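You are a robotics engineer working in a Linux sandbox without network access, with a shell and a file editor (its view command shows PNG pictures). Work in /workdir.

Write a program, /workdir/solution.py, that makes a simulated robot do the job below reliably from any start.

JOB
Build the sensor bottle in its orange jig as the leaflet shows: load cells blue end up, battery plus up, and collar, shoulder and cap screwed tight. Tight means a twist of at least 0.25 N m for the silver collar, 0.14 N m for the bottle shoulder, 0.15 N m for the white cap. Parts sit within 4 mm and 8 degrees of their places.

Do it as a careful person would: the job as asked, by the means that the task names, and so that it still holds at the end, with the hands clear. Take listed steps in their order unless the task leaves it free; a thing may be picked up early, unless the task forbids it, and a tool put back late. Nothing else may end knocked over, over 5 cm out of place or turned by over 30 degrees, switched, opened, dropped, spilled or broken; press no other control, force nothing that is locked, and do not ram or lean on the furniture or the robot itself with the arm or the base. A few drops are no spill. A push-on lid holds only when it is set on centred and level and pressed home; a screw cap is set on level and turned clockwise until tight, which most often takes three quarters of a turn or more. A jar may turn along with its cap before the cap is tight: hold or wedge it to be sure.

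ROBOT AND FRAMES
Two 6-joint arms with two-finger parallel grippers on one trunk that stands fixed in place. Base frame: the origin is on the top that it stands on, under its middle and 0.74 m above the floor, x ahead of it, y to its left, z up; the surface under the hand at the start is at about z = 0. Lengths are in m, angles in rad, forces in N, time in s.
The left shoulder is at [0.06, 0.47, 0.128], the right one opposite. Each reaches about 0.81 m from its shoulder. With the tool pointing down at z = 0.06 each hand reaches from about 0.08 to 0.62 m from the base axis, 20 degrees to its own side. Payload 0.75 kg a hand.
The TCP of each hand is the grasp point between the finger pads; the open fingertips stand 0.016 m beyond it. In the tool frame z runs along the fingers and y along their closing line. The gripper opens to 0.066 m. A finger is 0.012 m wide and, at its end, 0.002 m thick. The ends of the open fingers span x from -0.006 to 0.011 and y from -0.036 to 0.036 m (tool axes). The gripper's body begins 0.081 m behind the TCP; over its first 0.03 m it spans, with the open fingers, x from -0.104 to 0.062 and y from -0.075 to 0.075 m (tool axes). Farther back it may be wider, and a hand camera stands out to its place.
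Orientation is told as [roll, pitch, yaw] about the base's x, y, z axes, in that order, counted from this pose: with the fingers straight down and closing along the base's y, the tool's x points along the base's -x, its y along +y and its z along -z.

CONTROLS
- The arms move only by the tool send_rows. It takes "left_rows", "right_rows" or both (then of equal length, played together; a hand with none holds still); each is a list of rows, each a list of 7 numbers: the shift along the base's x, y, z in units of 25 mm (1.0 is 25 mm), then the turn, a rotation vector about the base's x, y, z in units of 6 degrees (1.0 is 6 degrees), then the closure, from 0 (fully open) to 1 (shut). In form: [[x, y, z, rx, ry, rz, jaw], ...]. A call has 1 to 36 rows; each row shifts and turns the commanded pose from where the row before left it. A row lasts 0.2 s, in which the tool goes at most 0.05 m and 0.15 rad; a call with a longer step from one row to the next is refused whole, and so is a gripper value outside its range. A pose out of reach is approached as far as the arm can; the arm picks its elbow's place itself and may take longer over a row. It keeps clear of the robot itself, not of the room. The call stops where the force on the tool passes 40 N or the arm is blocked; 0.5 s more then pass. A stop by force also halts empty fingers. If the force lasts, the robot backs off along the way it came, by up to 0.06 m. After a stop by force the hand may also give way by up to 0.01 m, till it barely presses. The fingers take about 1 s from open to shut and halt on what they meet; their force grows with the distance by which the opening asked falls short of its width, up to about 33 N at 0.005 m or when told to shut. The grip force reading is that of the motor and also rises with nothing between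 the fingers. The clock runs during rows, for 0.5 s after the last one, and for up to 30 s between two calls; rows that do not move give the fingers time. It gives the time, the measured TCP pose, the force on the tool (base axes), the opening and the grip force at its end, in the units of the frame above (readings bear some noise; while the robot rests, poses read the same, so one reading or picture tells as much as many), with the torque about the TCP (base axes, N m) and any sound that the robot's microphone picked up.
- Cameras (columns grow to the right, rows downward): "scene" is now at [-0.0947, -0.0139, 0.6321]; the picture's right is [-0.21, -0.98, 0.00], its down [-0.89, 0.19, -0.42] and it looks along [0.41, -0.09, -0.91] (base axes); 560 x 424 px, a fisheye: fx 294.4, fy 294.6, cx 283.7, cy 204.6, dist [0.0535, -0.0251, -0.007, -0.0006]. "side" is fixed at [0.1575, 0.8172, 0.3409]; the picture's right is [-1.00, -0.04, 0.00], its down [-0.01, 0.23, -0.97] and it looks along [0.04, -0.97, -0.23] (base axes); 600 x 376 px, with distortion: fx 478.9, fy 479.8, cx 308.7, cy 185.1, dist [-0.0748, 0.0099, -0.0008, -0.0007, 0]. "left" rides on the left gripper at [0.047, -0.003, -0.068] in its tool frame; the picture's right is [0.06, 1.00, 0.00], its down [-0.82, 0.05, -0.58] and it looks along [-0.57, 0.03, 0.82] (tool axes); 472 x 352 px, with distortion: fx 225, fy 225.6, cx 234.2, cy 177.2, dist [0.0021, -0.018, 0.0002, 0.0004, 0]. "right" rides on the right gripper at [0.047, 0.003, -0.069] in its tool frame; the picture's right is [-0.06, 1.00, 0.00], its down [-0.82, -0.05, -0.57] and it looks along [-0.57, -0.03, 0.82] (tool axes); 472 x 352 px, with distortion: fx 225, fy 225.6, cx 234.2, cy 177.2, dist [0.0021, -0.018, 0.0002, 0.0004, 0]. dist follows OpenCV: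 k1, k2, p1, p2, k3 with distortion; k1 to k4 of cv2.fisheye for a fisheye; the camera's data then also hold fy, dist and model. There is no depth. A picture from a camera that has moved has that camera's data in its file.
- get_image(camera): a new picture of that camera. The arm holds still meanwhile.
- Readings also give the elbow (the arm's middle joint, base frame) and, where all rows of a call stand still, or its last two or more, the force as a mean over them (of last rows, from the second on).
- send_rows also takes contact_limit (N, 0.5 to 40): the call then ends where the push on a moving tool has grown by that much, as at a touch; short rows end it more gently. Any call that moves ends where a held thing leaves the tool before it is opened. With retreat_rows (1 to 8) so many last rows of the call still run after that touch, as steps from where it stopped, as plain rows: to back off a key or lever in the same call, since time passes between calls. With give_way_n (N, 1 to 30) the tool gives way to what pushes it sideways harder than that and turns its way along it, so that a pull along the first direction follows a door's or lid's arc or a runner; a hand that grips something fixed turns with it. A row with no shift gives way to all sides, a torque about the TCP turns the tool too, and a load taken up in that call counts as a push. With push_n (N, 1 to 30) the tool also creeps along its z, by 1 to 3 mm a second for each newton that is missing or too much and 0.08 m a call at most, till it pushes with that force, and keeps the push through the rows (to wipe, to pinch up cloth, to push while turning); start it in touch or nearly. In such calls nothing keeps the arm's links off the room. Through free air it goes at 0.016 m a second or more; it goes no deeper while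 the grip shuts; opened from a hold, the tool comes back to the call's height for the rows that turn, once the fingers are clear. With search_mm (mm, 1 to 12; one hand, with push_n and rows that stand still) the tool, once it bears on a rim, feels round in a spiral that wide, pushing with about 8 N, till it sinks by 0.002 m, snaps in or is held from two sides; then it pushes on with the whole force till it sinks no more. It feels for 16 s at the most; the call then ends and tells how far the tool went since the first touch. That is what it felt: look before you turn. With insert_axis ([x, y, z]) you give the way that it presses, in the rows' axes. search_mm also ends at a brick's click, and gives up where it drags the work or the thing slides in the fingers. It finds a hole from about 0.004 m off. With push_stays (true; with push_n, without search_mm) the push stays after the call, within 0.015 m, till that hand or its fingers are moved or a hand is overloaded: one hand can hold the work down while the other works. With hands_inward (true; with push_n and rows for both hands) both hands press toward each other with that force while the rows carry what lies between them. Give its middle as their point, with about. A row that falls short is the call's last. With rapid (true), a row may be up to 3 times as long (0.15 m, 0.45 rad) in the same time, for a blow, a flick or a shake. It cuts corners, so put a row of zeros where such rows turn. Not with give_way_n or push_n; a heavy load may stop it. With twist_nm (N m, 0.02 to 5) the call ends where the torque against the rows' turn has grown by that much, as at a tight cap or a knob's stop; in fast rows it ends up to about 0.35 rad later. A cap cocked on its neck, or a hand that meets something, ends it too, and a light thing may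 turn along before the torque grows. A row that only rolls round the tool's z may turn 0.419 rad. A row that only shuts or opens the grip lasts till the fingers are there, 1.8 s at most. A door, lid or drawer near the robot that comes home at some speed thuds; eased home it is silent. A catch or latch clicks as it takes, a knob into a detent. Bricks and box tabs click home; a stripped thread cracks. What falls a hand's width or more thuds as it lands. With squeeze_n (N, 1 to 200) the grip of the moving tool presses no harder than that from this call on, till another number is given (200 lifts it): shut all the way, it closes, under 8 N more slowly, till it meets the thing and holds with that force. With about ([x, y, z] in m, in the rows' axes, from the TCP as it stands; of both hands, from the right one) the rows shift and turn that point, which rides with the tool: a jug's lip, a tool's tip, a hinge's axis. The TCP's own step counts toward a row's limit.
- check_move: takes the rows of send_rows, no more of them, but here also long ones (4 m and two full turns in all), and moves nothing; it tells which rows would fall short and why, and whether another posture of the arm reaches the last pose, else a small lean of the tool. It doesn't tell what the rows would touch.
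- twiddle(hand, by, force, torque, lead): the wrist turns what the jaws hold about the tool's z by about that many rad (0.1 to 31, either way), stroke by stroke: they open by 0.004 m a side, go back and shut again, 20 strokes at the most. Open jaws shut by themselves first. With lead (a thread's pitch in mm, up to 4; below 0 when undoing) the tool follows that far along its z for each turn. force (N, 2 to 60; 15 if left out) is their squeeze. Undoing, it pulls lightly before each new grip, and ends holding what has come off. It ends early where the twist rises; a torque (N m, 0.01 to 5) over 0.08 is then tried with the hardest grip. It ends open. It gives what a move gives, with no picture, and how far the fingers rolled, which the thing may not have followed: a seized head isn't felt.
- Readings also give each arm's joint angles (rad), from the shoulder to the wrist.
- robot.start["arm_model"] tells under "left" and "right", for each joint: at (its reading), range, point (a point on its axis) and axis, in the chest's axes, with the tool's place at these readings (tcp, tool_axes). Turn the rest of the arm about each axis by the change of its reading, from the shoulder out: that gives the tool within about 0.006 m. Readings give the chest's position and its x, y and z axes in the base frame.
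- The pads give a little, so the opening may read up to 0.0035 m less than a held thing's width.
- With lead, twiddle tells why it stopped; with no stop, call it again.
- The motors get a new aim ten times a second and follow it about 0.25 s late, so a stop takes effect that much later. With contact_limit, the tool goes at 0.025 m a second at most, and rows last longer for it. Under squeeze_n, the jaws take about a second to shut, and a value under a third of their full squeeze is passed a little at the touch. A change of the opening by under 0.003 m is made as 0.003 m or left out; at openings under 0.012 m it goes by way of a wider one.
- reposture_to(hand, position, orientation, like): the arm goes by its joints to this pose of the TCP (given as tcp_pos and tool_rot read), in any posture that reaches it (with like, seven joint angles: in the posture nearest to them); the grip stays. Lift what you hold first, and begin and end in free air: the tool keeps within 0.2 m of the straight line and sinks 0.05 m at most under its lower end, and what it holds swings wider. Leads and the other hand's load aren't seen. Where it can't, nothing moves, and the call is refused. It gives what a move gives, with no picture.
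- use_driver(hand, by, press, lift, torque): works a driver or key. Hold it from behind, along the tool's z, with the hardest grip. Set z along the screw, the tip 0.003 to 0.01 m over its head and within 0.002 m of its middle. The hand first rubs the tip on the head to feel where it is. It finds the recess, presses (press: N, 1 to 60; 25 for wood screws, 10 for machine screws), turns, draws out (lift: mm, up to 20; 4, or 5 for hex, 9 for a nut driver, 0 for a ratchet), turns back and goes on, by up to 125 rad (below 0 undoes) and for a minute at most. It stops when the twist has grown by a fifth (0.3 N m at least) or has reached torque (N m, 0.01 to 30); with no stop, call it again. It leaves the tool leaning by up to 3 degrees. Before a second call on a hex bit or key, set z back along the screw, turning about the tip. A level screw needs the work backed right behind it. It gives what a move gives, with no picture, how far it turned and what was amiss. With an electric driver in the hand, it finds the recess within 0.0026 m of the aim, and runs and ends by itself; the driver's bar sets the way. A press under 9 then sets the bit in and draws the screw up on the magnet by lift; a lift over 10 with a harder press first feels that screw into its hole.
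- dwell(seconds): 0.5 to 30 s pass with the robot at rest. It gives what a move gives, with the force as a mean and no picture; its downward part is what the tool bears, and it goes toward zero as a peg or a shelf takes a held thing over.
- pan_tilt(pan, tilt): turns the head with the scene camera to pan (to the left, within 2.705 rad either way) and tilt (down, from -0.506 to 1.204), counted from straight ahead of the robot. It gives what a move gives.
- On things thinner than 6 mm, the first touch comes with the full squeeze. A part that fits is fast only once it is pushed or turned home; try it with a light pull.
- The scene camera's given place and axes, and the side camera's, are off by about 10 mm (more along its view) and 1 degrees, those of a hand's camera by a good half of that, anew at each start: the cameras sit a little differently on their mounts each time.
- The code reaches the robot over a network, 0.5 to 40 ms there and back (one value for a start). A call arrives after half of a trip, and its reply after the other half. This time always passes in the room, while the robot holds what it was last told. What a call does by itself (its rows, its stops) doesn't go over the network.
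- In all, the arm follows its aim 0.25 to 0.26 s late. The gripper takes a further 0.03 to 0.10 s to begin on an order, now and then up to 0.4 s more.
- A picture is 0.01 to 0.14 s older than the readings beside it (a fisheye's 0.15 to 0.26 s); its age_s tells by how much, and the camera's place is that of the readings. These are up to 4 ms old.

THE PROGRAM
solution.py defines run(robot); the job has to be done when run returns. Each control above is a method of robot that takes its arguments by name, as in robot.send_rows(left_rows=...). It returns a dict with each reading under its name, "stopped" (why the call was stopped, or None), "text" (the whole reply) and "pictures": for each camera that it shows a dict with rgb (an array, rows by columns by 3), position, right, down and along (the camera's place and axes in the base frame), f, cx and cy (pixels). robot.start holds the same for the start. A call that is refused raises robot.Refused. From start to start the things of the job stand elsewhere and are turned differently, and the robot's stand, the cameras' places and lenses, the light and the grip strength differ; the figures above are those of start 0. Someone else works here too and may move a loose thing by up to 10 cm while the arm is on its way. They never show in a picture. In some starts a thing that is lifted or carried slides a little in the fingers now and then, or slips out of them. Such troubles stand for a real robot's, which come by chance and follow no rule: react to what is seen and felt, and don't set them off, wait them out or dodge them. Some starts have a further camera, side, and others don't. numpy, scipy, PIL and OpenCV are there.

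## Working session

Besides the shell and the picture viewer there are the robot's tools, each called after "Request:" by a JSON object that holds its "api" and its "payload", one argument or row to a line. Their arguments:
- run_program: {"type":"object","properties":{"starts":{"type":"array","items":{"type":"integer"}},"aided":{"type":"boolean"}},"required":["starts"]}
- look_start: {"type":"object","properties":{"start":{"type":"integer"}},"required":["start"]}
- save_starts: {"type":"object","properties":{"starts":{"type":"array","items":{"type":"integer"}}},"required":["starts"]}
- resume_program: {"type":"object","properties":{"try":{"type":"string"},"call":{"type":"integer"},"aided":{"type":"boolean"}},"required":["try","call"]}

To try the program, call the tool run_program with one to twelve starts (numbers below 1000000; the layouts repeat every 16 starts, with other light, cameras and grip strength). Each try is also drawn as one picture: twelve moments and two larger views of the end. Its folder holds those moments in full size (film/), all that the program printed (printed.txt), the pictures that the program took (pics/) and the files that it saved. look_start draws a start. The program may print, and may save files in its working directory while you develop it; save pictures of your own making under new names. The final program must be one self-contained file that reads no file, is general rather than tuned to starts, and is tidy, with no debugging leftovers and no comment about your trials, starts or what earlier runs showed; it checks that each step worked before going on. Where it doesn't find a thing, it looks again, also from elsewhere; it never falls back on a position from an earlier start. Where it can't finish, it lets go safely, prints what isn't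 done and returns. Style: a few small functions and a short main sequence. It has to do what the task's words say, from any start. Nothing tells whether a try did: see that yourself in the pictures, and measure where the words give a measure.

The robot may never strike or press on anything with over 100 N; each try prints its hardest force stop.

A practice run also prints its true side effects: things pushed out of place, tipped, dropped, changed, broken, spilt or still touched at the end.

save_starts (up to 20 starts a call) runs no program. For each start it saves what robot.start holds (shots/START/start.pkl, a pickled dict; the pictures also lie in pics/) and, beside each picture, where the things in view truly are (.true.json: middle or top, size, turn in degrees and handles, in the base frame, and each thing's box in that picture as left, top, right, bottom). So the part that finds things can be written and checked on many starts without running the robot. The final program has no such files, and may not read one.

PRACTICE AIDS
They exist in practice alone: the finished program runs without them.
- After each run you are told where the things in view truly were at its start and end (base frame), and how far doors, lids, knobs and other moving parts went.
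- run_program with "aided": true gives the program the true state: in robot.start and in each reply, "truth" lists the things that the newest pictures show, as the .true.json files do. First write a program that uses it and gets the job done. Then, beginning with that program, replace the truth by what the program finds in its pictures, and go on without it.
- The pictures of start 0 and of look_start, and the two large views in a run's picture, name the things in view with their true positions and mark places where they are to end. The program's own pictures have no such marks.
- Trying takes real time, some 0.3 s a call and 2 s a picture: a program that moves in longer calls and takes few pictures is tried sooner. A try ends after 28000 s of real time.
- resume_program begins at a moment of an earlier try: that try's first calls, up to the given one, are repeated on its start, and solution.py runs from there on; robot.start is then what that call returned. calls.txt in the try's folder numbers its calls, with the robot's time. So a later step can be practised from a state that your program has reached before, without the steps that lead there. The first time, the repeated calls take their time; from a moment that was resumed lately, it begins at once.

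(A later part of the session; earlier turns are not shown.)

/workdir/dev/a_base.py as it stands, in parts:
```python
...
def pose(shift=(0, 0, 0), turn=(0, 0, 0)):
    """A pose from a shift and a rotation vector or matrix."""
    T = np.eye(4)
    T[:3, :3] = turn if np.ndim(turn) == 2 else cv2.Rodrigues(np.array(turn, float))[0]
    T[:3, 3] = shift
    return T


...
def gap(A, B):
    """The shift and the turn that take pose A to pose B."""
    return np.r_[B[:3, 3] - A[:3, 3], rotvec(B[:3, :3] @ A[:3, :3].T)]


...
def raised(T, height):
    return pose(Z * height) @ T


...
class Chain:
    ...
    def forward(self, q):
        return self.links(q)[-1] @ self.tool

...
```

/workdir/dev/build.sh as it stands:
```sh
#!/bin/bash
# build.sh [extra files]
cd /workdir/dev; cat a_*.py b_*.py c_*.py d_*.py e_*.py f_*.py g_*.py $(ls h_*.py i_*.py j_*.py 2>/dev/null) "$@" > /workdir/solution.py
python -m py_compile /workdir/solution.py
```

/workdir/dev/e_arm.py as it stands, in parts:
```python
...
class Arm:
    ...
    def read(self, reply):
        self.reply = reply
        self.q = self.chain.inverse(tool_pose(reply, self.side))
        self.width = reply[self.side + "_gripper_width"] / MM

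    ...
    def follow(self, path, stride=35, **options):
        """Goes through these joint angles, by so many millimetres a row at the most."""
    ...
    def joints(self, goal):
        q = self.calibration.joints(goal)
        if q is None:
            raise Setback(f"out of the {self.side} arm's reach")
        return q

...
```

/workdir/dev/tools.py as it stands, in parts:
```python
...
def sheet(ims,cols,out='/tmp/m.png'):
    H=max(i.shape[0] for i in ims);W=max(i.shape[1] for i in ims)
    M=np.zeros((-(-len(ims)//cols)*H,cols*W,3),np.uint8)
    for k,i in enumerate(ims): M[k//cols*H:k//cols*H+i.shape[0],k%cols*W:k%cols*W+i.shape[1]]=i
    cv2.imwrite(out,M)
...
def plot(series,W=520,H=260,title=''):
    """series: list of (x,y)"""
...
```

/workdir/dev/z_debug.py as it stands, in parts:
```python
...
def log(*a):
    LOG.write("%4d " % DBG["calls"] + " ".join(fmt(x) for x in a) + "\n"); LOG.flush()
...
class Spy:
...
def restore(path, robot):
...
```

```bash
cd /workdir; cat dev/g_job.py dev/z_debug.py dev/t0.py dev/t1.py dev/t2.py dev/off.py
```

```text
# ---------------------------------------------------------------- grips

class Grip:
    """How a kind of part is pinched.  Sizes are in millimetres, angles in degrees."""

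    def __init__(self, width, gape, height, tilts, yaws=range(0, 360, 15), finger=(3, 9), off_axis=0):
        self.width, self.gape = width, gape
        self.families = [(abs(tilt - tilts[0]) / 40, [
            pose(turn=Z * yaw * DEG) @ pose(np.array([off_axis, 0, height]) * MM, -Y * tilt * DEG)
            @ pose(turn=TOOL_DOWN) @ pose(-np.array([finger[0], 0, finger[1]]) * MM) for yaw in yaws])
            for tilt in tilts]


GRIPS = {
    "weight": Grip(14, 30, 104, (10, 0, 20, 30, 40)),
    "cell": Grip(12, 20, 57, (20, 30, 40, 50, 0, -10, -20, -30), (0, 180), (4, 10)),
    "pad": Grip(7.3, 14, 83, (15, 5, 25, 35, 45, -10, -20, -30), (90, 270), (3, 10), 1.7),
    "collar": Grip(50, 66, 17, (0,), finger=(0, 8)),
    "board": Grip(30.6, 46, 9, (0, 10, 20), finger=(2, 12)),
    "battery": Grip(24.2, 40, 16.5, (0, 10, 20), finger=(2, 13)),
    "shoulder": Grip(25.8, 42, 72, (0,), finger=(0, 6)),
    "ring": Grip(42.4, 58, 5, (0, 10, 20), finger=(2, 13.5)),
    "cap": Grip(33.6, 50, 9, (0,), finger=(0, 11)),
}


class Place:
    """Where a part rests, how far it rises to come free, and where it is on its way there."""

    def __init__(self, T, depth, way_out=Z * 0.015, holder=None):
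        self.T, self.depth, self.holder = T, depth, holder
        self.hover = raised(T, depth + 0.007)
        self.gate = pose(way_out) @ self.hover


def best_grasp(space, place, grip, grasps):
    """The cost and the grasp with which the arm is best at ease at this place."""
    arm, rated, best = space.arm, [], (np.inf, None)
    for grasp in grasps:
        postures = []
        for T in (place.gate, place.hover, place.T):
            q = arm.calibration.joints(T @ grasp, 2)
            if strain(arm, q) is None:
                break
            postures.append(q)
        else:
            rated.append((max(strain(arm, q) for q in postures), postures, grasp))
    for cost, postures, grasp in sorted(rated, key=lambda entry: entry[0]):
        if cost >= best[0]:
            break
        rooms = [space.room(q, grip.gape) for q in postures]
        cost += 1.5 * np.exp(-min(rooms) / 0.003) + np.exp(-rooms[0] / 0.01)
        if min(rooms) > 0.7 * MM and cost < best[0]:
            best = cost, grasp
    return best


def plan_carry(bench, part, source, target):
    """The cost, arm and two grasps for taking the part from one place to the other."""
    grip, best = GRIPS[part.kind], (np.inf, None, None, None)
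    for arm in bench.arms:
        space = Space(bench, arm, [part, *bench.arms])
        for cost, grasps in sorted(grip.families, key=lambda family: family[0]):
            if cost >= best[0]:
                break
            setting, set_grasp = best_grasp(space, target, grip, grasps)
            if cost + setting < best[0]:
                taking, take_grasp = best_grasp(space, source, grip, grasps)
                if cost + setting + taking < best[0]:
                    best = cost + setting + taking, arm, take_grasp, set_grasp
    return best


# ---------------------------------------------------------------- the bench

class Bench:
    """The arms and everything that is known to be on the table."""

    def __init__(self, robot):
        self.robot, self.things = robot, []
        self.arms = [Arm(robot, side) for side in ("left", "right")]
        self.fixtures = [Thing("mast", pose())] + [Thing("foot", pose(arm.chain.shoulder * [1, 1, 0]))
                                                   for arm in self.arms]

    def other(self, arm):
        return self.arms[arm is self.arms[0]]

    def all(self, kind):
        return [thing for thing in self.things if thing.kind == kind]

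    def one(self, kind):
        return self.all(kind)[0]

    def travel(self, arm, q):
        arm.follow(Space(self, arm).route(q))

    def park(self, arm):
        if norm(arm.q - PARKED) > 0.1:
            self.travel(arm, PARKED)

    def see(self, arm, doubts, reach=10, view=None):
        """Fits the given things, whose poses have these covariances, to a new picture."""
        view = view or arm.look()
        if arm.held:
            arm.held.T = view.T @ inv(arm.calibration.mount) @ arm.held.in_hand
        to_camera, bodies = inv(view.T), {}
        turn = both(to_camera[:3, :3])
        for thing in self.things:
            if thing in doubts:
                bodies[thing] = Body(thing.mesh, to_camera @ thing.T, turn @ doubts[thing] @ turn.T)
            elif any(norm((thing.T - other.T)[:2, 3]) < 0.16 for other in doubts):
                bodies[thing] = Body(thing.mesh, to_camera @ thing.T)
        fit(view, [*bodies.values(), *arm.finger_bodies()], reach)
        for body in bodies.values():
            body.place = view.T @ body.T
        return bodies


PARKED = np.array([0.0, -0.35, 1.75, 0, 1.7, 0])


def viewpoints(bench, arm, target, count):
    """Postures, as unlike each other as can be, from which the hand's camera sees this point."""
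    space, found = Space(bench, arm), []
    for yaw in range(0, 360, 20):
        for tilt, distance in ((0, 0.24), (20, 0.25), (40, 0.28), (55, 0.32)):
            R = pose(turn=Z * yaw * DEG) @ pose(turn=-Y * tilt * DEG) @ pose(turn=TOOL_DOWN)
            sight = arm.told_mount[:3, 3] + distance * unit(np.array([-0.3, 0, 1]))
            q = arm.calibration.joints(pose(target) @ R @ pose(-sight), 2)
            if strain(arm, q) is not None and strain(arm, q) < 1 and space.room(q, arm.OPEN) > 0.029:
                found.append((q, tilt))
    if not found:
        return []
    chosen = [min(found, key=lambda entry: strain(arm, entry[0]) + entry[1] / 100)[0]]
    while len(chosen) < min(count, len(found)):
        chosen.append(max(found, key=lambda entry: min(norm(entry[0] - q) for q in chosen) - entry[1] / 100)[0])
    return chosen


def calibrate(bench, arm):
    """Finds where the camera sits on the hand, and the arm's errors, from pictures of the jig."""
    jig, frame = bench.one("jig"), bench.one("frame")
    landmark = Mesh(SHAPES["jig"] + SHAPES["frame"])
    fingers = arm.finger_bodies(spread(5, 0.6))[0]
    sightings = []
    for q in viewpoints(bench, arm, jig.T[:3, 3] + Z * 0.04, 5):
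        bench.travel(arm, q)
        view = arm.look()
        for reach in (10, 4) if sightings else (25, 10, 4):
            fit(view, [fingers], reach)
        fingers.prior, fingers.cov = fingers.T, np.linalg.inv(np.linalg.inv(fingers.cov) + fingers.info / 4)
        body = Body(landmark, inv(view.T) @ jig.T, spread(10, 4))
        for reach in (40, 12, 5):
            fit(view, [body, Body(fingers.mesh, fingers.T)], reach)
        note("calibrate", view, [body, fingers], arm.side, gap(view.T @ body.T, jig.T))
        if body.match > 0.6:
            camera = jig.T @ inv(body.T)
            A = both(camera[:3, :3]) @ lever_arm(-body.T[:3, 3])
            sightings.append((arm.q, camera, 4 * A @ np.linalg.inv(body.info) @ A.T))
            arm.calibration = Calibration(arm.chain, inv(fingers.T))
            for sighting in sightings:
                arm.calibration.learn(*sighting)
    bench.park(arm)


# ---------------------------------------------------------------- taking and setting down

STANDING = spread([6, 6, 1], [0.5, 0.5, 0.5])
IN_SOCKET = spread([4, 4, 1], [5, 5, 6])
IN_FINGERS = spread([2, 2, 1], [4, 4, 3])


def take(bench, arm, part, place, grasp):
    grip = GRIPS[part.kind]
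    bench.park(bench.other(arm))
    arm.grip(grip.gape)
    bench.travel(arm, arm.joints(place.gate @ grasp))
    doubt = IN_SOCKET if place.holder else STANDING
    for reach, height in ((20, 0.018), (6, 0)):
        body = bench.see(arm, {part: doubt}, reach)[part]
        part.T = body.place
        arm.go(raised(part.T, height) @ grasp)
    arm.grip(0)
    part.in_hand, arm.held = inv(arm.tool) @ part.T, part
    part.in_hand = pose(-Y * (part.in_hand @ inv(inv(grasp)))[1, 3]) @ part.in_hand
    part.in_hand = inv(grasp)
    note("gripped", None, None, arm.width)
    arm.go(pose(place.gate[:3, 3] - place.T[:3, 3]) @ arm.tool, 4)
    check_hold(bench, arm)


def check_hold(bench, arm):
    part = arm.held
    body = bench.see(arm, {part: IN_FINGERS}, 8)[part]
    note("in hand", None, None, gap(part.T, body.place))
    part.in_hand = arm.calibration.mount @ body.T


# ================================================================ development hooks
import pickle, time, os
np.set_printoptions(precision=1, suppress=True, linewidth=200)
DBG = dict(calls=0, n=0, t0=time.time(), truth=None)
LOG = open("log.txt", "w")
def fmt(a):
    if isinstance(a, np.ndarray) and a.shape == (6,): return "[%s mm %s deg]" % (np.round(a[:3] / MM, 1), np.round(a[3:] / DEG, 1))
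    if isinstance(a, (float, np.floating)): return "%.2f" % a
    return str(a)
def log(*a):
    LOG.write("%4d " % DBG["calls"] + " ".join(fmt(x) for x in a) + "\n"); LOG.flush()
def overlay(view, bodies, sc=2):
    im = np.clip(255 * (np.clip(view.rgb, 0, 255) / 255) ** 0.8, 0, 255).astype(np.uint8)[..., ::-1]
    im = cv2.resize(im, None, fx=sc, fy=sc, interpolation=cv2.INTER_CUBIC)
    for k, (b, e) in enumerate([x for x in zip(bodies, outline(view, bodies, 4)) if x[1] is not None]):
        for u in view.project(apply(b.T, e[0])) if len(e[0]) else []:
            u = (u + .5) * sc - .5
            cv2.circle(im, (int(round(u[0])), int(round(u[1]))), 1, [(0, 255, 255), (255, 0, 255), (255, 255, 0), (0, 0, 255)][k % 4], -1)
    return im if view.fisheye else im[::-1, ::-1].copy()
def note(tag, view=None, bodies=None, *a):
    if view is not None:
        os.makedirs("ov", exist_ok=True)
        cv2.imwrite("ov/%04d.jpg" % DBG["calls"], overlay(view, bodies))
        a = a + tuple("%.2f/%d" % (b.match, b.count) for b in bodies if b.cov is not None)
    log(tag, *a)
class Spy:
    def __init__(self, robot):
        self.robot, self.start, self.Refused = robot, robot.start, robot.Refused
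        DBG["truth"] = robot.start.get("truth")
    def __getattr__(self, name):
        if name.startswith("__"): raise AttributeError(name)
        f = getattr(self.robot, name)
        def call(**kw):
            r = f(**kw); DBG["calls"] += 1
            if name == "get_image" and r.get("truth"): DBG["truth"] = r["truth"]
            if r.get("stopped"): log("STOPPED", name, r["stopped"])
            return r
        return call
def truth(word, near=None):
    T = DBG["truth"] or []
    T = T["things"] if isinstance(T, dict) else T
    L = [t for t in T if word in t["name"]]
    if near is not None: L = sorted(L, key=lambda t: norm(np.array(t["centre"]) - near))[:1]
    return [(t["centre"], t.get("yaw"), t.get("tilt")) for t in L]
_see = Bench.see
def see_logged(self, arm, doubts, reach=10, view=None):
    view = view or arm.look()
    bodies = _see(self, arm, doubts, reach, view)
    note("see", view, [*bodies.values(), *arm.finger_bodies()], *[x for t, b in bodies.items() if b.cov is not None for x in (t.kind, gap(view.T @ b.prior, b.place))])
    return bodies
Bench.see = see_logged
def checkpoint(bench, tag):
    robot = bench.robot
    bench.robot = None
    for a in bench.arms: a.robot = None
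    def plain(x):
        if isinstance(x, (Thing, Arm, Calibration, Chain, Bench, Place)):
            if id(x) not in ids:
                ids[id(x)] = len(objs); objs.append(None)
                objs[ids[id(x)]] = (type(x).__name__, {k: plain(v) for k, v in x.__dict__.items() if k != "mesh"})
            return ("@", ids[id(x)])
        if isinstance(x, list): return [plain(v) for v in x]
        return x
    ids, objs = {}, []
    plain(bench)
    pickle.dump((DBG["calls"], objs), open("state_%s.pkl" % tag, "wb"))
    bench.robot = robot
    for a in bench.arms: a.robot = robot
    log("=== checkpoint", tag, "real %.0f s" % (time.time() - DBG["t0"]))
def restore(path, robot):
    DBG["calls"], objs = pickle.load(open(path, "rb"))
    made = [globals()[n].__new__(globals()[n]) for n, _ in objs]
    def live(x):
        if isinstance(x, tuple) and len(x) == 2 and isinstance(x[0], str) and x[0] == "@": return made[x[1]]
        if isinstance(x, list): return [live(v) for v in x]
        return x
    for m, (n, d) in zip(made, objs):
        m.__dict__.update({k: live(v) for k, v in d.items()})
        if n == "Thing": m.mesh = mesh_of(m.kind)
        if n in ("Arm", "Bench"): m.robot = robot
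    return made[0]
def from_truth(bench, T):
    T = T["things"] if isinstance(T, dict) else T
    get = lambda w: [t for t in T if w in t["name"]][0]
    S = pose(np.r_[get("weight")["centre"][:2], 0] - np.array([0.065, -0.105, 0]))
    bench.things += [Thing("jig", S), Thing("frame", S), Thing("rack", S @ pose([0, .215, 0])), Thing("stand", S @ pose([.065, -.105, 0])), Thing("weight", S @ pose([.065, -.105, .006]))]
    for y in RACK_ROWS:
        bench.things += [Thing("cell", S @ pose([-.03, .215 + y * MM, .006])), Thing("pad", S @ pose([.03, .215 + y * MM, .006], -Y * 3 * DEG) @ pose(turn=Z * np.pi))]
    for k in ("collar", "board", "battery", "ring", "cap"):
        bench.things.append(Thing(k, pose(np.r_[get(k)["centre"][:2], 0])))
    t = get("shoulder")
    bench.things.append(Thing("shoulder", pose(t["centre"], Z * (t["yaw"] + 90) * DEG) @ pose(turn=Y * 109 * DEG) @ pose([0, 0, -0.0395])))
    bench.fixtures.append(Thing("wall", S @ pose([0.195, 0.04, 0])))

def tip_log(arm, tag):
    T = arm.tool @ arm.held.in_hand if arm.held else arm.tool
    log(tag, "foot", (T[:3, 3] - DBG["S"][:3, 3]) / MM, "lean", T[:2, 2] / DEG, "F", arm.reply[arm.side + "_force"], "w", arm.width)

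def try_insert(bench, part, source, target):
    t0 = time.time()
    cost, arm, g0, g1 = plan_carry(bench, part, source, target)
    log("plan", part.kind, cost, arm.side, "%.1f s" % (time.time() - t0))
    take(bench, arm, part, source, g0)
    part.in_hand = part.in_hand @ g0 @ inv(g1) if part.kind != "pad" else part.in_hand
    bench.travel(arm, arm.joints(target.gate @ inv(part.in_hand)))
    check_hold(bench, arm)
    arm.go(target.hover @ inv(part.in_hand), point=part.in_hand[:3, 3])
    frame = bench.one("frame")
    b = bench.see(arm, {frame: spread([2, 2, 0.7], [0.4, 0.4, 1]), part: spread([1, 1, 0.5], [1, 1, 1])}, 6)
    part.in_hand = arm.calibration.mount @ b[part].T
    seat = b[frame].place @ inv(frame.T) @ target.T
    arm.go(raised(seat, target.depth + 0.002) @ inv(part.in_hand), 0.7, part.in_hand[:3, 3])
    log("seat", (seat[:3, 3] - DBG["S"][:3, 3]) / MM)
    tip_log(arm, "hover")
    bench.see(arm, {frame: spread([2, 2, 0.7], [0.4, 0.4, 1]), part: spread([1, 1, 0.5], [1, 1, 1])}, 6)
    return arm, seat


def down_steps(arm, seat, heights, tag="down"):
    for h in heights:
        goal = arm.joints(raised(seat, h * MM) @ inv(arm.held.in_hand))
        lead = np.where(np.abs(goal - arm.q) > 0.001, np.sign(goal - arm.q) * arm.BAND, arm.lead)
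        arm.send([goal + lead])
        tip_log(arm, "%s %.1f" % (tag, h))

def search(arm, **kw):
    r = arm.robot.send_rows(**{arm.side + "_rows": [[0] * 6 + [arm.jaw]] * 3}, insert_axis=[0, 0, -1], **kw)
    arm.read(r); arm.lead = np.zeros(6)
    log([l for l in r["text"].split("\n") if not l.startswith(("left_", "right_", "chest", "head"))])
    tip_log(arm, "searched")


def tip_log(arm, tag):
    T = arm.tool @ arm.held.in_hand if arm.held else arm.tool
    log(tag, "foot", (T[:3, 3] - DBG["S"][:3, 3]) / MM, "lean", T[:2, 2] / DEG, "F", arm.reply[arm.side + "_force"], "w", arm.width)

def try_insert(bench, part, source, target):
    t0 = time.time()
    cost, arm, g0, g1 = plan_carry(bench, part, source, target)
    log("plan", part.kind, cost, arm.side, "%.1f s" % (time.time() - t0))
    take(bench, arm, part, source, g0)
    part.in_hand = part.in_hand @ g0 @ inv(g1) if part.kind != "pad" else part.in_hand
    bench.travel(arm, arm.joints(target.gate @ inv(part.in_hand)))
    check_hold(bench, arm)
    arm.go(target.hover @ inv(part.in_hand), point=part.in_hand[:3, 3])
    frame = bench.one("frame")
    b = bench.see(arm, {frame: spread([2, 2, 0.7], [0.4, 0.4, 1]), part: spread([1, 1, 0.5], [1, 1, 1])}, 6)
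    part.in_hand = arm.calibration.mount @ b[part].T
    seat = b[frame].place @ inv(frame.T) @ target.T
    arm.go(raised(seat, target.depth + 0.002) @ inv(part.in_hand), 0.7, part.in_hand[:3, 3])
    log("seat", (seat[:3, 3] - DBG["S"][:3, 3]) / MM)
    tip_log(arm, "hover")
    bench.see(arm, {frame: spread([2, 2, 0.7], [0.4, 0.4, 1]), part: spread([1, 1, 0.5], [1, 1, 1])}, 6)
    return arm, seat

def run(robot):
    robot = Spy(robot)
    bench = Bench(robot)
    from_truth(bench, robot.start["truth"])
    S = DBG["S"] = bench.one("jig").T
    for arm in bench.arms: bench.park(arm)
    for arm in bench.arms: calibrate(bench, arm)
    checkpoint(bench, "calibrated")
    part = bench.one("weight")
    arm, seat = try_insert(bench, part, Place(part.T, 0.019, holder=bench.one("stand")), Place(raised(S, 0.036), 0.09))
    checkpoint(bench, "weight_hover")

def run(robot):
    robot = Spy(robot)
    bench = restore("/workdir/runs/010_start0/state_weight_in.pkl", robot)
    S = DBG["S"] = bench.one("jig").T
    frame = bench.one("frame"); bench.one("weight").T = raised(S, 0.0265)
    for k, cell in zip((1, 2, 0, 3), bench.all("cell")):
        T = S @ QUARTERS[k] @ pose([CELL_RADIUS * MM, 0, 0.0265])
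        arm, seat = try_insert(bench, cell, Place(cell.T, 0.014, holder=bench.one("rack")), Place(T, 0.0155, T[:3, 0] * 0.03))
        checkpoint(bench, "cell_hover%d" % k)
        search(arm, push_n=6, search_mm=3)
        bench.see(arm, {frame: spread([2, 2, 0.7], [1, 1, 1]), cell: spread([1, 1, 0.5], [1, 1, 1])}, 6)
        log(truth("frame"), truth("cell", T[:3, 3]))
        if (arm.tool @ cell.in_hand)[2, 3] > 0.036: return
        arm.grip(20); arm.held = None; cell.T = T
        arm.go(raised(arm.tool, 0.02), 3)
        arm.go(pose(T[:3, 0] * 0.03) @ arm.tool, 3)
        bench.see(arm, {cell: spread([1, 1, 3], [3, 3, 3])}, 6)
        log(truth("frame"), truth("cell", T[:3, 3]))
        checkpoint(bench, "cell_in%d" % k)
import glob,os,json,sys
os.makedirs('/tmp/off',exist_ok=True); os.chdir('/tmp/off')
for f in sorted(glob.glob('/workdir/dev/[a-j]_*.py'))+['/workdir/dev/z_debug.py']: exec(compile(open(f).read(),f,'exec'))
_t=open('/workdir/dev/tools.py').read()
exec(_t[_t.index('def draw('):_t.index('def shape_slopes')]); exec(_t[_t.index('def shape_slopes'):])
def log(*a): print(*[fmt(x) for x in a])
class Fake:
    Refused=Exception
    def __init__(s,n): s.start=pickle.load(open(f'/workdir/shots/{n}/start.pkl','rb'))
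```

```bash
cd /workdir; cat dev/tools.py dev/mont.py dev/crop.py; ls runs; ls shots/0 shots/0/pics; python -c "
import json
print(json.dumps(json.load(open('shots/0/pics/000_scene.true.json')),indent=0)[:6000])"
```

```text
import pickle,sys,os,json
for f in ('a_base','b_vis','c_shapes','d_calib'): exec(open(f'/workdir/dev/{f}.py').read())
np.set_printoptions(precision=2,suppress=True,linewidth=170)
def cov(t,r): return np.diag(np.r_[np.ones(3)*t*MM,np.ones(3)*r*DEG]**2)
def draw(view,bodies,sc=2,box=None):
    im=np.clip(255*(np.clip(view.rgb,0,255)/255)**0.8,0,255).astype(np.uint8)[...,::-1]
    x0,y0,x1,y1=box or (0,0,im.shape[1],im.shape[0])
    im=cv2.resize(im[y0:y1,x0:x1],None,fx=sc,fy=sc,interpolation=cv2.INTER_CUBIC)
    for k,(b,e) in enumerate(zip(bodies,outline(view,bodies))):
        if e is None or not len(e[0]): continue
        for u in view.project(apply(b.T,e[0])):
            u=(u-[x0,y0]+.5)*sc-.5
            cv2.circle(im,(int(round(u[0])),int(round(u[1]))),1 if sc>2 else 0,[(0,255,255),(255,0,255),(255,255,0),(0,0,255)][k%4],-1)
    return im
def sheet(ims,cols,out='/tmp/m.png'):
    H=max(i.shape[0] for i in ims);W=max(i.shape[1] for i in ims)
    M=np.zeros((-(-len(ims)//cols)*H,cols*W,3),np.uint8)
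    for k,i in enumerate(ims): M[k//cols*H:k//cols*H+i.shape[0],k%cols*W:k%cols*W+i.shape[1]]=i
    cv2.imwrite(out,M)
def loadpic(path):
    p=json.load(open(path[:-4]+'.json')); p['rgb']=cv2.imread(path)[...,::-1].copy(); return p
def shape_slopes(view,body,edges,meshes,eps):
    """d(normal offset)/d(param) for each sample"""
    pts,along,sides=edges; m=body.mesh
    V=m.corners.reshape(-1,3)
    from scipy.spatial import cKDTree
    idx=cKDTree(V).query(m.edges.reshape(-1,3))[1].reshape(-1,2)
    A,B=m.edges[:,0],m.edges[:,1]; L=B-A
    t=np.clip((pts@L.T-np.sum(A*L,1))/np.sum(L*L,1),0,1)
    d2=np.sum(pts**2,1)[:,None]-2*pts@A.T+np.sum(A*A,1)-2*t*(pts@L.T-np.sum(A*L,1))+t*t*np.sum(L*L,1)
    e=d2.argmin(1); t=t[np.arange(len(e)),e][:,None]
    seen,px,n=edge_normals(view,body.T,pts,along)
    out=[]
    for m2 in meshes:
        D=m2.corners.reshape(-1,3)-V
        d=D[idx[e,0]]*(1-t)+D[idx[e,1]]*t
        out.append(np.sum((view.project(apply(body.T,pts+d))-px)*n,1)/eps)
    return np.array(out).T
def bundle(items,build,P,free,iters=4,reach=2.0,psig=3.0):
    """items: list of (view,bodies); bodies[0] uses the parametric mesh (build(P) or build(P,item_key))"""
    for it in range(iters):
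        cache={}
        H=np.eye(len(free))/psig**2; g=np.zeros(len(free)); res=[]
        for item in items:
            view,bodies=item[:2]; key=item[2:]
            if key not in cache: cache[key]=(Mesh(build(P,*key)),[Mesh(build({**P,k:P[k]+0.05},*key)) for k in free])
            mesh,ms=cache[key]
            b=bodies[0]; b.mesh=mesh
            e=outline(view,bodies)[0]
            if len(e[0])<12: continue
            for w in (reach+1,reach,reach): refine(view,b,e,w)
            seen,px,n=edge_normals(view,b.T,e[0],e[1])
            f,w=nearest_edges(view,px,n,e[2],reach)
            w=w*np.clip(1-(f/reach)**2,0,1)**2
            Jp=pose_slopes(view,b.T,seen,px,n); Js=shape_slopes(view,b,e,ms,0.05)
            S=np.linalg.inv(b.cov)
            A=np.linalg.inv(Jp.T*w@Jp+S); B=Js.T*w@Jp
            H+=Js.T*w@Js-B@A@B.T; g+=Js.T@(w*f)-B@A@(Jp.T@(w*f)+S@gap(b.T,b.prior))
            res.append(np.sqrt(np.sum(w*f*f)/w.sum()))
        d=np.linalg.solve(H,g); sd=np.sqrt(np.diag(np.linalg.inv(H)))
        for k,x in zip(free,d): P[k]+=x
        print('rms %.3f'%np.mean(res),' '.join('%s=%.2f'%(k,P[k]) for k in free),flush=True)
    print('sd',' '.join('%s=%.2f'%(k,s) for k,s in zip(free,sd)))
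    return P
def plot(series,W=520,H=260,title=''):
    """series: list of (x,y)"""
    im=np.full((H,W,3),255,np.uint8); xs=np.concatenate([np.asarray(s[0],float) for s in series]); ys=np.concatenate([np.asarray(s[1],float) for s in series])
    x0,x1,y0,y1=xs.min(),xs.max()+1e-9,ys.min(),ys.max()+1e-9
    f=lambda x,y:(int(40+(x-x0)/(x1-x0)*(W-50)),int(H-20-(y-y0)/(y1-y0)*(H-40)))
    for y in np.linspace(y0,y1,5): cv2.line(im,f(x0,y),f(x1,y),(220,220,220)); cv2.putText(im,'%.3g'%y,(0,f(x0,y)[1]+4),0,.35,(0,0,0))
    for x in np.linspace(x0,x1,5): cv2.putText(im,'%.3g'%x,(f(x,y0)[0]-12,H-5),0,.35,(0,0,0))
    for k,(x,y) in enumerate(series):
        c=[(200,0,0),(0,0,220),(0,150,0),(0,140,220),(160,0,160),(0,0,0)][k%6]; P=[f(a,b) for a,b in zip(x,y)]
        for a,b in zip(P,P[1:]): cv2.line(im,a,b,c,1,cv2.LINE_AA)
        for a in P: cv2.circle(im,a,2,c,-1)
    cv2.putText(im,title,(45,12),0,.45,(0,0,0)); return im
import sys,cv2,numpy as np
# usage: mont.py out cols scale rot files...
out,cols,sc,rot=sys.argv[1],int(sys.argv[2]),float(sys.argv[3]),int(sys.argv[4])
ims=[]
for f in sys.argv[5:]:
    im=cv2.imread(f)
    if rot: im=im[::-1,::-1].copy()
    im=cv2.resize(im,None,fx=sc,fy=sc,interpolation=cv2.INTER_CUBIC if sc>1 else cv2.INTER_AREA)
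    cv2.putText(im,f.split('/')[-1][:-4],(4,14),0,0.45,(0,255,255),1)
    ims.append(im)
H=max(i.shape[0] for i in ims);W=max(i.shape[1] for i in ims)
rows=-(-len(ims)//cols)
M=np.zeros((rows*H,cols*W,3),np.uint8)
for k,i in enumerate(ims): M[k//cols*H:k//cols*H+i.shape[0],k%cols*W:k%cols*W+i.shape[1]]=i
cv2.imwrite(out,M)
import sys,cv2,numpy as np
# crop.py out cols scale file:x0,y0,x1,y1 ...   (grid ticks in source pixel coords, no rotation)
out,cols,sc=sys.argv[1],int(sys.argv[2]),float(sys.argv[3])
ims=[]
for a in sys.argv[4:]:
    f,b=a.split(':'); x0,y0,x1,y1=map(int,b.split(','))
    im=cv2.imread(f)[y0:y1,x0:x1]
    im=(255*(im/255.)**0.7).astype(np.uint8)
    im=cv2.resize(im,None,fx=sc,fy=sc,interpolation=cv2.INTER_CUBIC)
    for x in range(-(-x0//20)*20,x1,20):
        X=int((x-x0+.5)*sc); cv2.line(im,(X,0),(X,6),(0,255,255)); cv2.putText(im,str(x),(X-10,17),0,0.35,(0,255,255),1)
    for y in range(-(-y0//20)*20,y1,20):
        Y=int((y-y0+.5)*sc); cv2.line(im,(0,Y),(6,Y),(0,255,255)); cv2.putText(im,str(y),(8,Y+4),0,0.35,(0,255,255),1)
    ims.append(im)
H=max(i.shape[0] for i in ims);W=max(i.shape[1] for i in ims)
rows=-(-len(ims)//cols)
M=np.zeros((rows*H,cols*W,3),np.uint8)
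for k,i in enumerate(ims): M[k//cols*H:k//cols*H+i.shape[0],k%cols*W:k%cols*W+i.shape[1]]=i
cv2.imwrite(out,M)
002_start1
003_start0
004_start0
005_start0
006_start0
007_start0
007_start1
008_start0
009_start0
010_start0
011_start0
012_start0
shots/0:
pics
start.pkl

shots/0/pics:
000_left.json
000_left.png
000_left.true.json
000_right.json
000_right.png
000_right.true.json
000_scene.json
000_scene.png
000_scene.true.json
000_side.json
000_side.png
000_side.true.json
{
"time_s": 0.0,
"things": [
{
"name": "load cell",
"centre": [
0.225,
0.277,
0.038
],
"size": [
0.008,
0.012,
0.064
],
"yaw": 0.0,
"tilt": 0,
"foot_top_z": [
0.006,
0.07
],
"box": [
120,
200,
134,
213
]
},
{
"name": "black grip pad",
"centre": [
0.281,
0.277,
0.051
],
"size": [
0.011,
0.04,
0.09
],
"yaw": 180.0,
"tilt": 3,
"foot_top_z": [
0.006,
0.096
],
"box": [
110,
173,
139,
192
]
},
{
"name": "load cell",
"centre": [
0.225,
0.222,
0.038
],
"size": [
0.008,
0.012,
0.064
],
"yaw": 0.0,
"tilt": 0,
"foot_top_z": [
0.006,
0.07
],
"box": [
141,
195,
154,
208
]
},
{
"name": "black grip pad",
"centre": [
0.281,
0.222,
0.051
],
"size": [
0.011,
0.04,
0.09
],
"yaw": 180.0,
"tilt": 3,
"foot_top_z": [
0.006,
0.096
],
"box": [
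132,
167,
159,
188
]
},
{
"name": "load cell",
"centre": [
0.225,
0.167,
0.038
],
"size": [
0.008,
0.012,
0.064
],
"yaw": 0.0,
"tilt": 0,
"foot_top_z": [
0.006,
0.07
],
"box": [
163,
189,
176,
205
]
},
{
"name": "black grip pad",
"centre": [
0.281,
0.167,
0.051
],
"size": [
0.011,
0.04,
0.09
],
"yaw": 180.0,
"tilt": 3,
"foot_top_z": [
0.006,
0.096
],
"box": [
154,
162,
180,
184
]
},
{
"name": "load cell",
"centre": [
0.225,
0.112,
0.038
],
"size": [
0.008,
0.012,
0.064
],
"yaw": 0.0,
"tilt": 0,
"foot_top_z": [
0.006,
0.07
],
"box": [
188,
185,
199,
199
]
},
{
"name": "black grip pad",
"centre": [
0.281,
0.112,
0.051
],
"size": [
0.011,
0.04,
0.09
],
"yaw": 180.0,
"tilt": 3,
"foot_top_z": [
0.006,
0.096
],
"box": [
178,
157,
202,
178
]
},
{
"name": "brass weight",
"centre": [
0.32,
-0.125,
0.062
],
"size": [
0.014,
0.014,
0.111
],
"yaw": -90.0,
"tilt": 0,
"foot_top_z": [
0.006,
0.117
],
"box": [
284,
119,
290,
146
]
},
{
"name": "purple sensor board",
"centre": [
0.304,
-0.31,
0.007
],
"size": [
0.044,
0.044,
0.013
],
"yaw": -175.0,
"tilt": 0,
"foot_top_z": [
0.0,
0.013
],
"box": [
348,
137,
364,
151
]
},
{
"name": "yellow battery",
"centre": [
0.205,
-0.256,
0.011
],
"size": [
0.024,
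0.024,
0.021
],
"yaw": 74.0,
"tilt": 0,
"foot_top_z": [
0.0,
0.021
],
"box": [
343,
171,
355,
184
]
},
{
"name": "teal light ring",
"centre": [
0.118,
-0.112,
0.005
],
"size": [
0.042,
0.042,
0.009
],
"yaw": 55.0,
"tilt": 0,
"foot_top_z": [
0.0,
0.009
],
"box": [
292,
214,
310,
232
]
},
{
"name": "silver collar",
"centre": [
0.147,
0.007,
0.015
],
"size": [
0.062,
0.06,
0.029
],
"yaw": 7.0,
"tilt": 0,
"foot_top_z": [
0.0,
0.029
],
"box": [
233,
207,
260,
235
]
},
{
"name": "bottle shoulder",
"centre": [
0.362,
-0.014,
0.025
],
"size": [
0.062,
0.062,
0.079
],
"yaw": 66.0,
"tilt": 109,
"foot_top_z": [
-0.018,
0.069
],
"box": [
228,
120,
256,
155
]
},
{
"name": "white cap",
"centre": [
0.192,
-0.125,
0.009
],
"size": [
0.034,
0.033,
0.017
],
"yaw": -129.0,
"tilt": 0,
"foot_top_z": [
0.0,
0.017
],
"box": [
292,
185,
306,
201
]
},
{
"name": "bottle frame",
"centre": [
0.255,
-0.02,
0.066
],
"size": [
0.062,
0.062,
0.12
],
"yaw": -90.0,
"tilt": 0,
"foot_top_z": [
0.006,
0.126
],
"box": [
235,
145,
263,
188
]
}
]
}
```

View /workdir/start0/pics/000_scene.png

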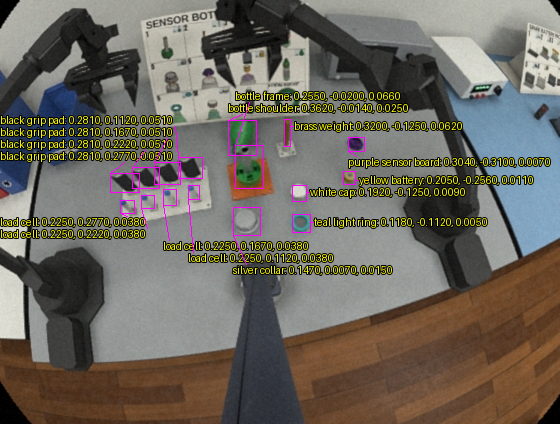

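View /workdir/start0/pics/000_side.png

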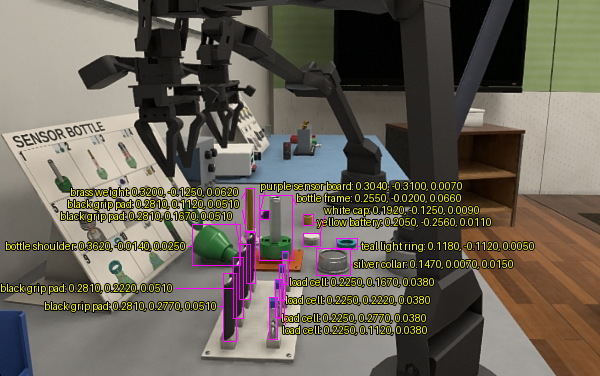

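```bash
cd /workdir; cat dev/t_servo.py; cat > dev/t3.py <<'EOF'

def run(robot):
    robot = Spy(robot)
    bench = restore("/workdir/runs/011_start0/state_cell_hover1.pkl", robot)
    arm = [a for a in bench.arms if a.held][0]
    arm.follow([arm.joints(pose([0,0.03,0.02]) @ arm.tool)])
    arm.follow([arm.joints(raised(arm.tool, -0.01))])
    cmd = arm.q + arm.lead
    def to(aim, rows=1):
        nonlocal cmd
        P = [arm.chain.forward(q) for q in np.linspace(cmd, aim, rows + 1)]
        arm.read(robot.send_rows(**{arm.side + "_rows": [[*(gap(a, b) / arm.ROW), arm.jaw] for a, b in zip(P, P[1:])]}))
        cmd = aim
    q0, c0 = arm.q.copy(), cmd.copy()
    for j in range(5):
        for s, n in ((1, 16), (-1, 18), (1, 10)):
            for i in range(n):
                to(cmd + np.eye(6)[j] * s * (0.002 if j in (1, 2) else 0.0012))
                log("J", j, *np.round((cmd - c0) * 1000, 2), *np.round((arm.q - q0) * 1000, 2))
EOF
dev/build.sh z_debug.py t3.py
```

```text
import pickle
UNITS = np.r_[[0.025] * 3, [6 * DEG] * 3]
def run(robot):
    side='right'; ch=Chain(robot.start,side); log=[]
    st=dict(T=tool_pose(robot.start,side))
    def send(goals,tag,**kw):
        P=[st['T'],*goals]
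        rows=[list(gap(a,b)/UNITS)+[0.0] for a,b in zip(P,P[1:])]
        r=robot.send_rows(right_rows=rows,**kw)
        st['T']=goals[-1]
        log.append((tag,st['T'].copy(),tool_pose(r,side),np.array(r['right_joint angles'])[[0,1,3,4,5,6]],r['right_force'],r['clock']))
    def line(d,n): return [moved(st['T'],np.array(d,float)*(i+1)/n) for i in range(n)]
    G=pose([0.2,-0.05,0.22],Z*1.0)@pose(turn=-Y*0.4)@pose(turn=TOOL_DOWN)
    send(line(gap(st['T'],G),14),'go')
    for i in range(6): send(line([1e-5,0,0,0,0,0],1),'tiny')
    for i in range(10): send([st['T']@pose(turn=Z*0.05*(-1)**i)],'roll')
    send(line([0,0,-.012,0,0,0],4),'pre')
    for i in range(40): send(line([0,0,-.0003,0,0,0],1),'z0.3')
    for i in range(12): send(line([0,0,-.002,0,0,0],8),'z2slow')
    send(line([0,0,.07,0,0,0],4),'pre'); send(line([0,0,-.012,0,0,0],4),'pre')
    for i in range(12): send(line([0,0,-.002,0,0,0],1),'z2fast')
    for i in range(8): send(line([0,0,-.005,0,0,0],1),'z5fast')
    for i in range(8):
        send(line([0,0,.03,0,0,0],2)+[st['T']],'updown')
    for i in range(8):
        T=st['T']; send(line([0,0,.02,0,0,0],2)+[raised(T,h*MM) for h in (14,9,5,3,1.5,.5,0)],'updownslow')
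    send(line([.012,0,0,0,0,0],4),'pre')
    for i in range(30): send(line([.0003,0,0,0,0,0],1),'x0.3')
    pickle.dump(log,open('log.pkl','wb'))
```

Request:
{"api": "resume_program", "payload": {
  "try": "011_start0",
  "call": 109,
  "aided": true
}}

```text
start 0: the program ran to its end; ended at 346 s after 222 calls; force stops 0; side effects: sb cell4 is still touched; sb cell4 does not stay where it was left; picture: runs/013_start0/film.png
truly, at the start (base frame, m): load cell middle [0.225, 0.277, 0.038], turned 0.0 degrees; black grip pad middle [0.281, 0.277, 0.051], turned 180.0 degrees; load cell middle [0.225, 0.222, 0.038], turned 0.0 degrees; black grip pad middle [0.281, 0.222, 0.051], turned 180.0 degrees; load cell middle [0.225, 0.167, 0.038], turned 0.0 degrees; black grip pad middle [0.281, 0.167, 0.051], turned 180.0 degrees; load cell middle [0.225, 0.112, 0.038], turned 0.0 degrees; black grip pad middle [0.281, 0.112, 0.051], turned 180.0 degrees; brass weight middle [0.32, -0.125, 0.062], turned -90.0 degrees; purple sensor board middle [0.304, -0.31, 0.007], turned -175.0 degrees; yellow battery middle [0.205, -0.256, 0.011], turned 74.0 degrees; teal light ring middle [0.118, -0.112, 0.005], turned 55.0 degrees; silver collar middle [0.147, 0.007, 0.015], turned 7.0 degrees; bottle shoulder middle [0.362, -0.014, 0.025], turned 66.0 degrees; white cap middle [0.192, -0.125, 0.009], turned -129.0 degrees; bottle frame middle [0.255, -0.02, 0.066], turned -90.0 degrees
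truly, at the end (base frame, m): load cell middle [0.225, 0.277, 0.038], turned 0.0 degrees; black grip pad middle [0.281, 0.277, 0.051], turned 180.0 degrees; load cell middle [0.225, 0.222, 0.038], turned 0.0 degrees; black grip pad middle [0.281, 0.222, 0.051], turned 180.0 degrees; load cell middle [0.225, 0.167, 0.038], turned 0.0 degrees; black grip pad middle [0.281, 0.167, 0.051], turned 180.0 degrees; load cell middle [0.243, 0.031, 0.068], turned -90.0 degrees; black grip pad middle [0.281, 0.112, 0.051], turned 180.0 degrees; brass weight middle [0.255, -0.021, 0.082], turned -77.0 degrees; purple sensor board middle [0.304, -0.31, 0.007], turned -175.0 degrees; yellow battery middle [0.205, -0.256, 0.011], turned 74.0 degrees; teal light ring middle [0.118, -0.112, 0.005], turned 55.0 degrees; silver collar middle [0.147, 0.007, 0.015], turned 7.0 degrees; bottle shoulder middle [0.362, -0.014, 0.025], turned 66.0 degrees; white cap middle [0.192, -0.125, 0.009], turned -129.0 degrees; bottle frame middle [0.255, -0.02, 0.066], turned -90.0 degrees
truly, parts that move: oscilloscope scale knob turns from 0 (shut) to 270 (open) degrees: 0 at the start, 0 to 0 on the way, 0 at the end
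```

```bash
cd /workdir; cat > /tmp/p.py <<'EOF'
exec(open('/workdir/dev/off.py').read())
D=np.array([[float(x) for x in l.split()[2:]] for l in open('/workdir/runs/013_start0/log.txt') if ' J ' in l])
ims=[]
for j in range(5):
    d=D[D[:,0]==j]
    ims.append(plot([(d[:,1+j],d[:,7+j])],title='joint %d q vs cmd'%(j+1)))
ims.append(plot([(np.arange(len(D)),D[:,7+j]) for j in range(6)],title='all'))
sheet(ims,3)
EOF
python /tmp/p.py
```

```text
(no output)
```

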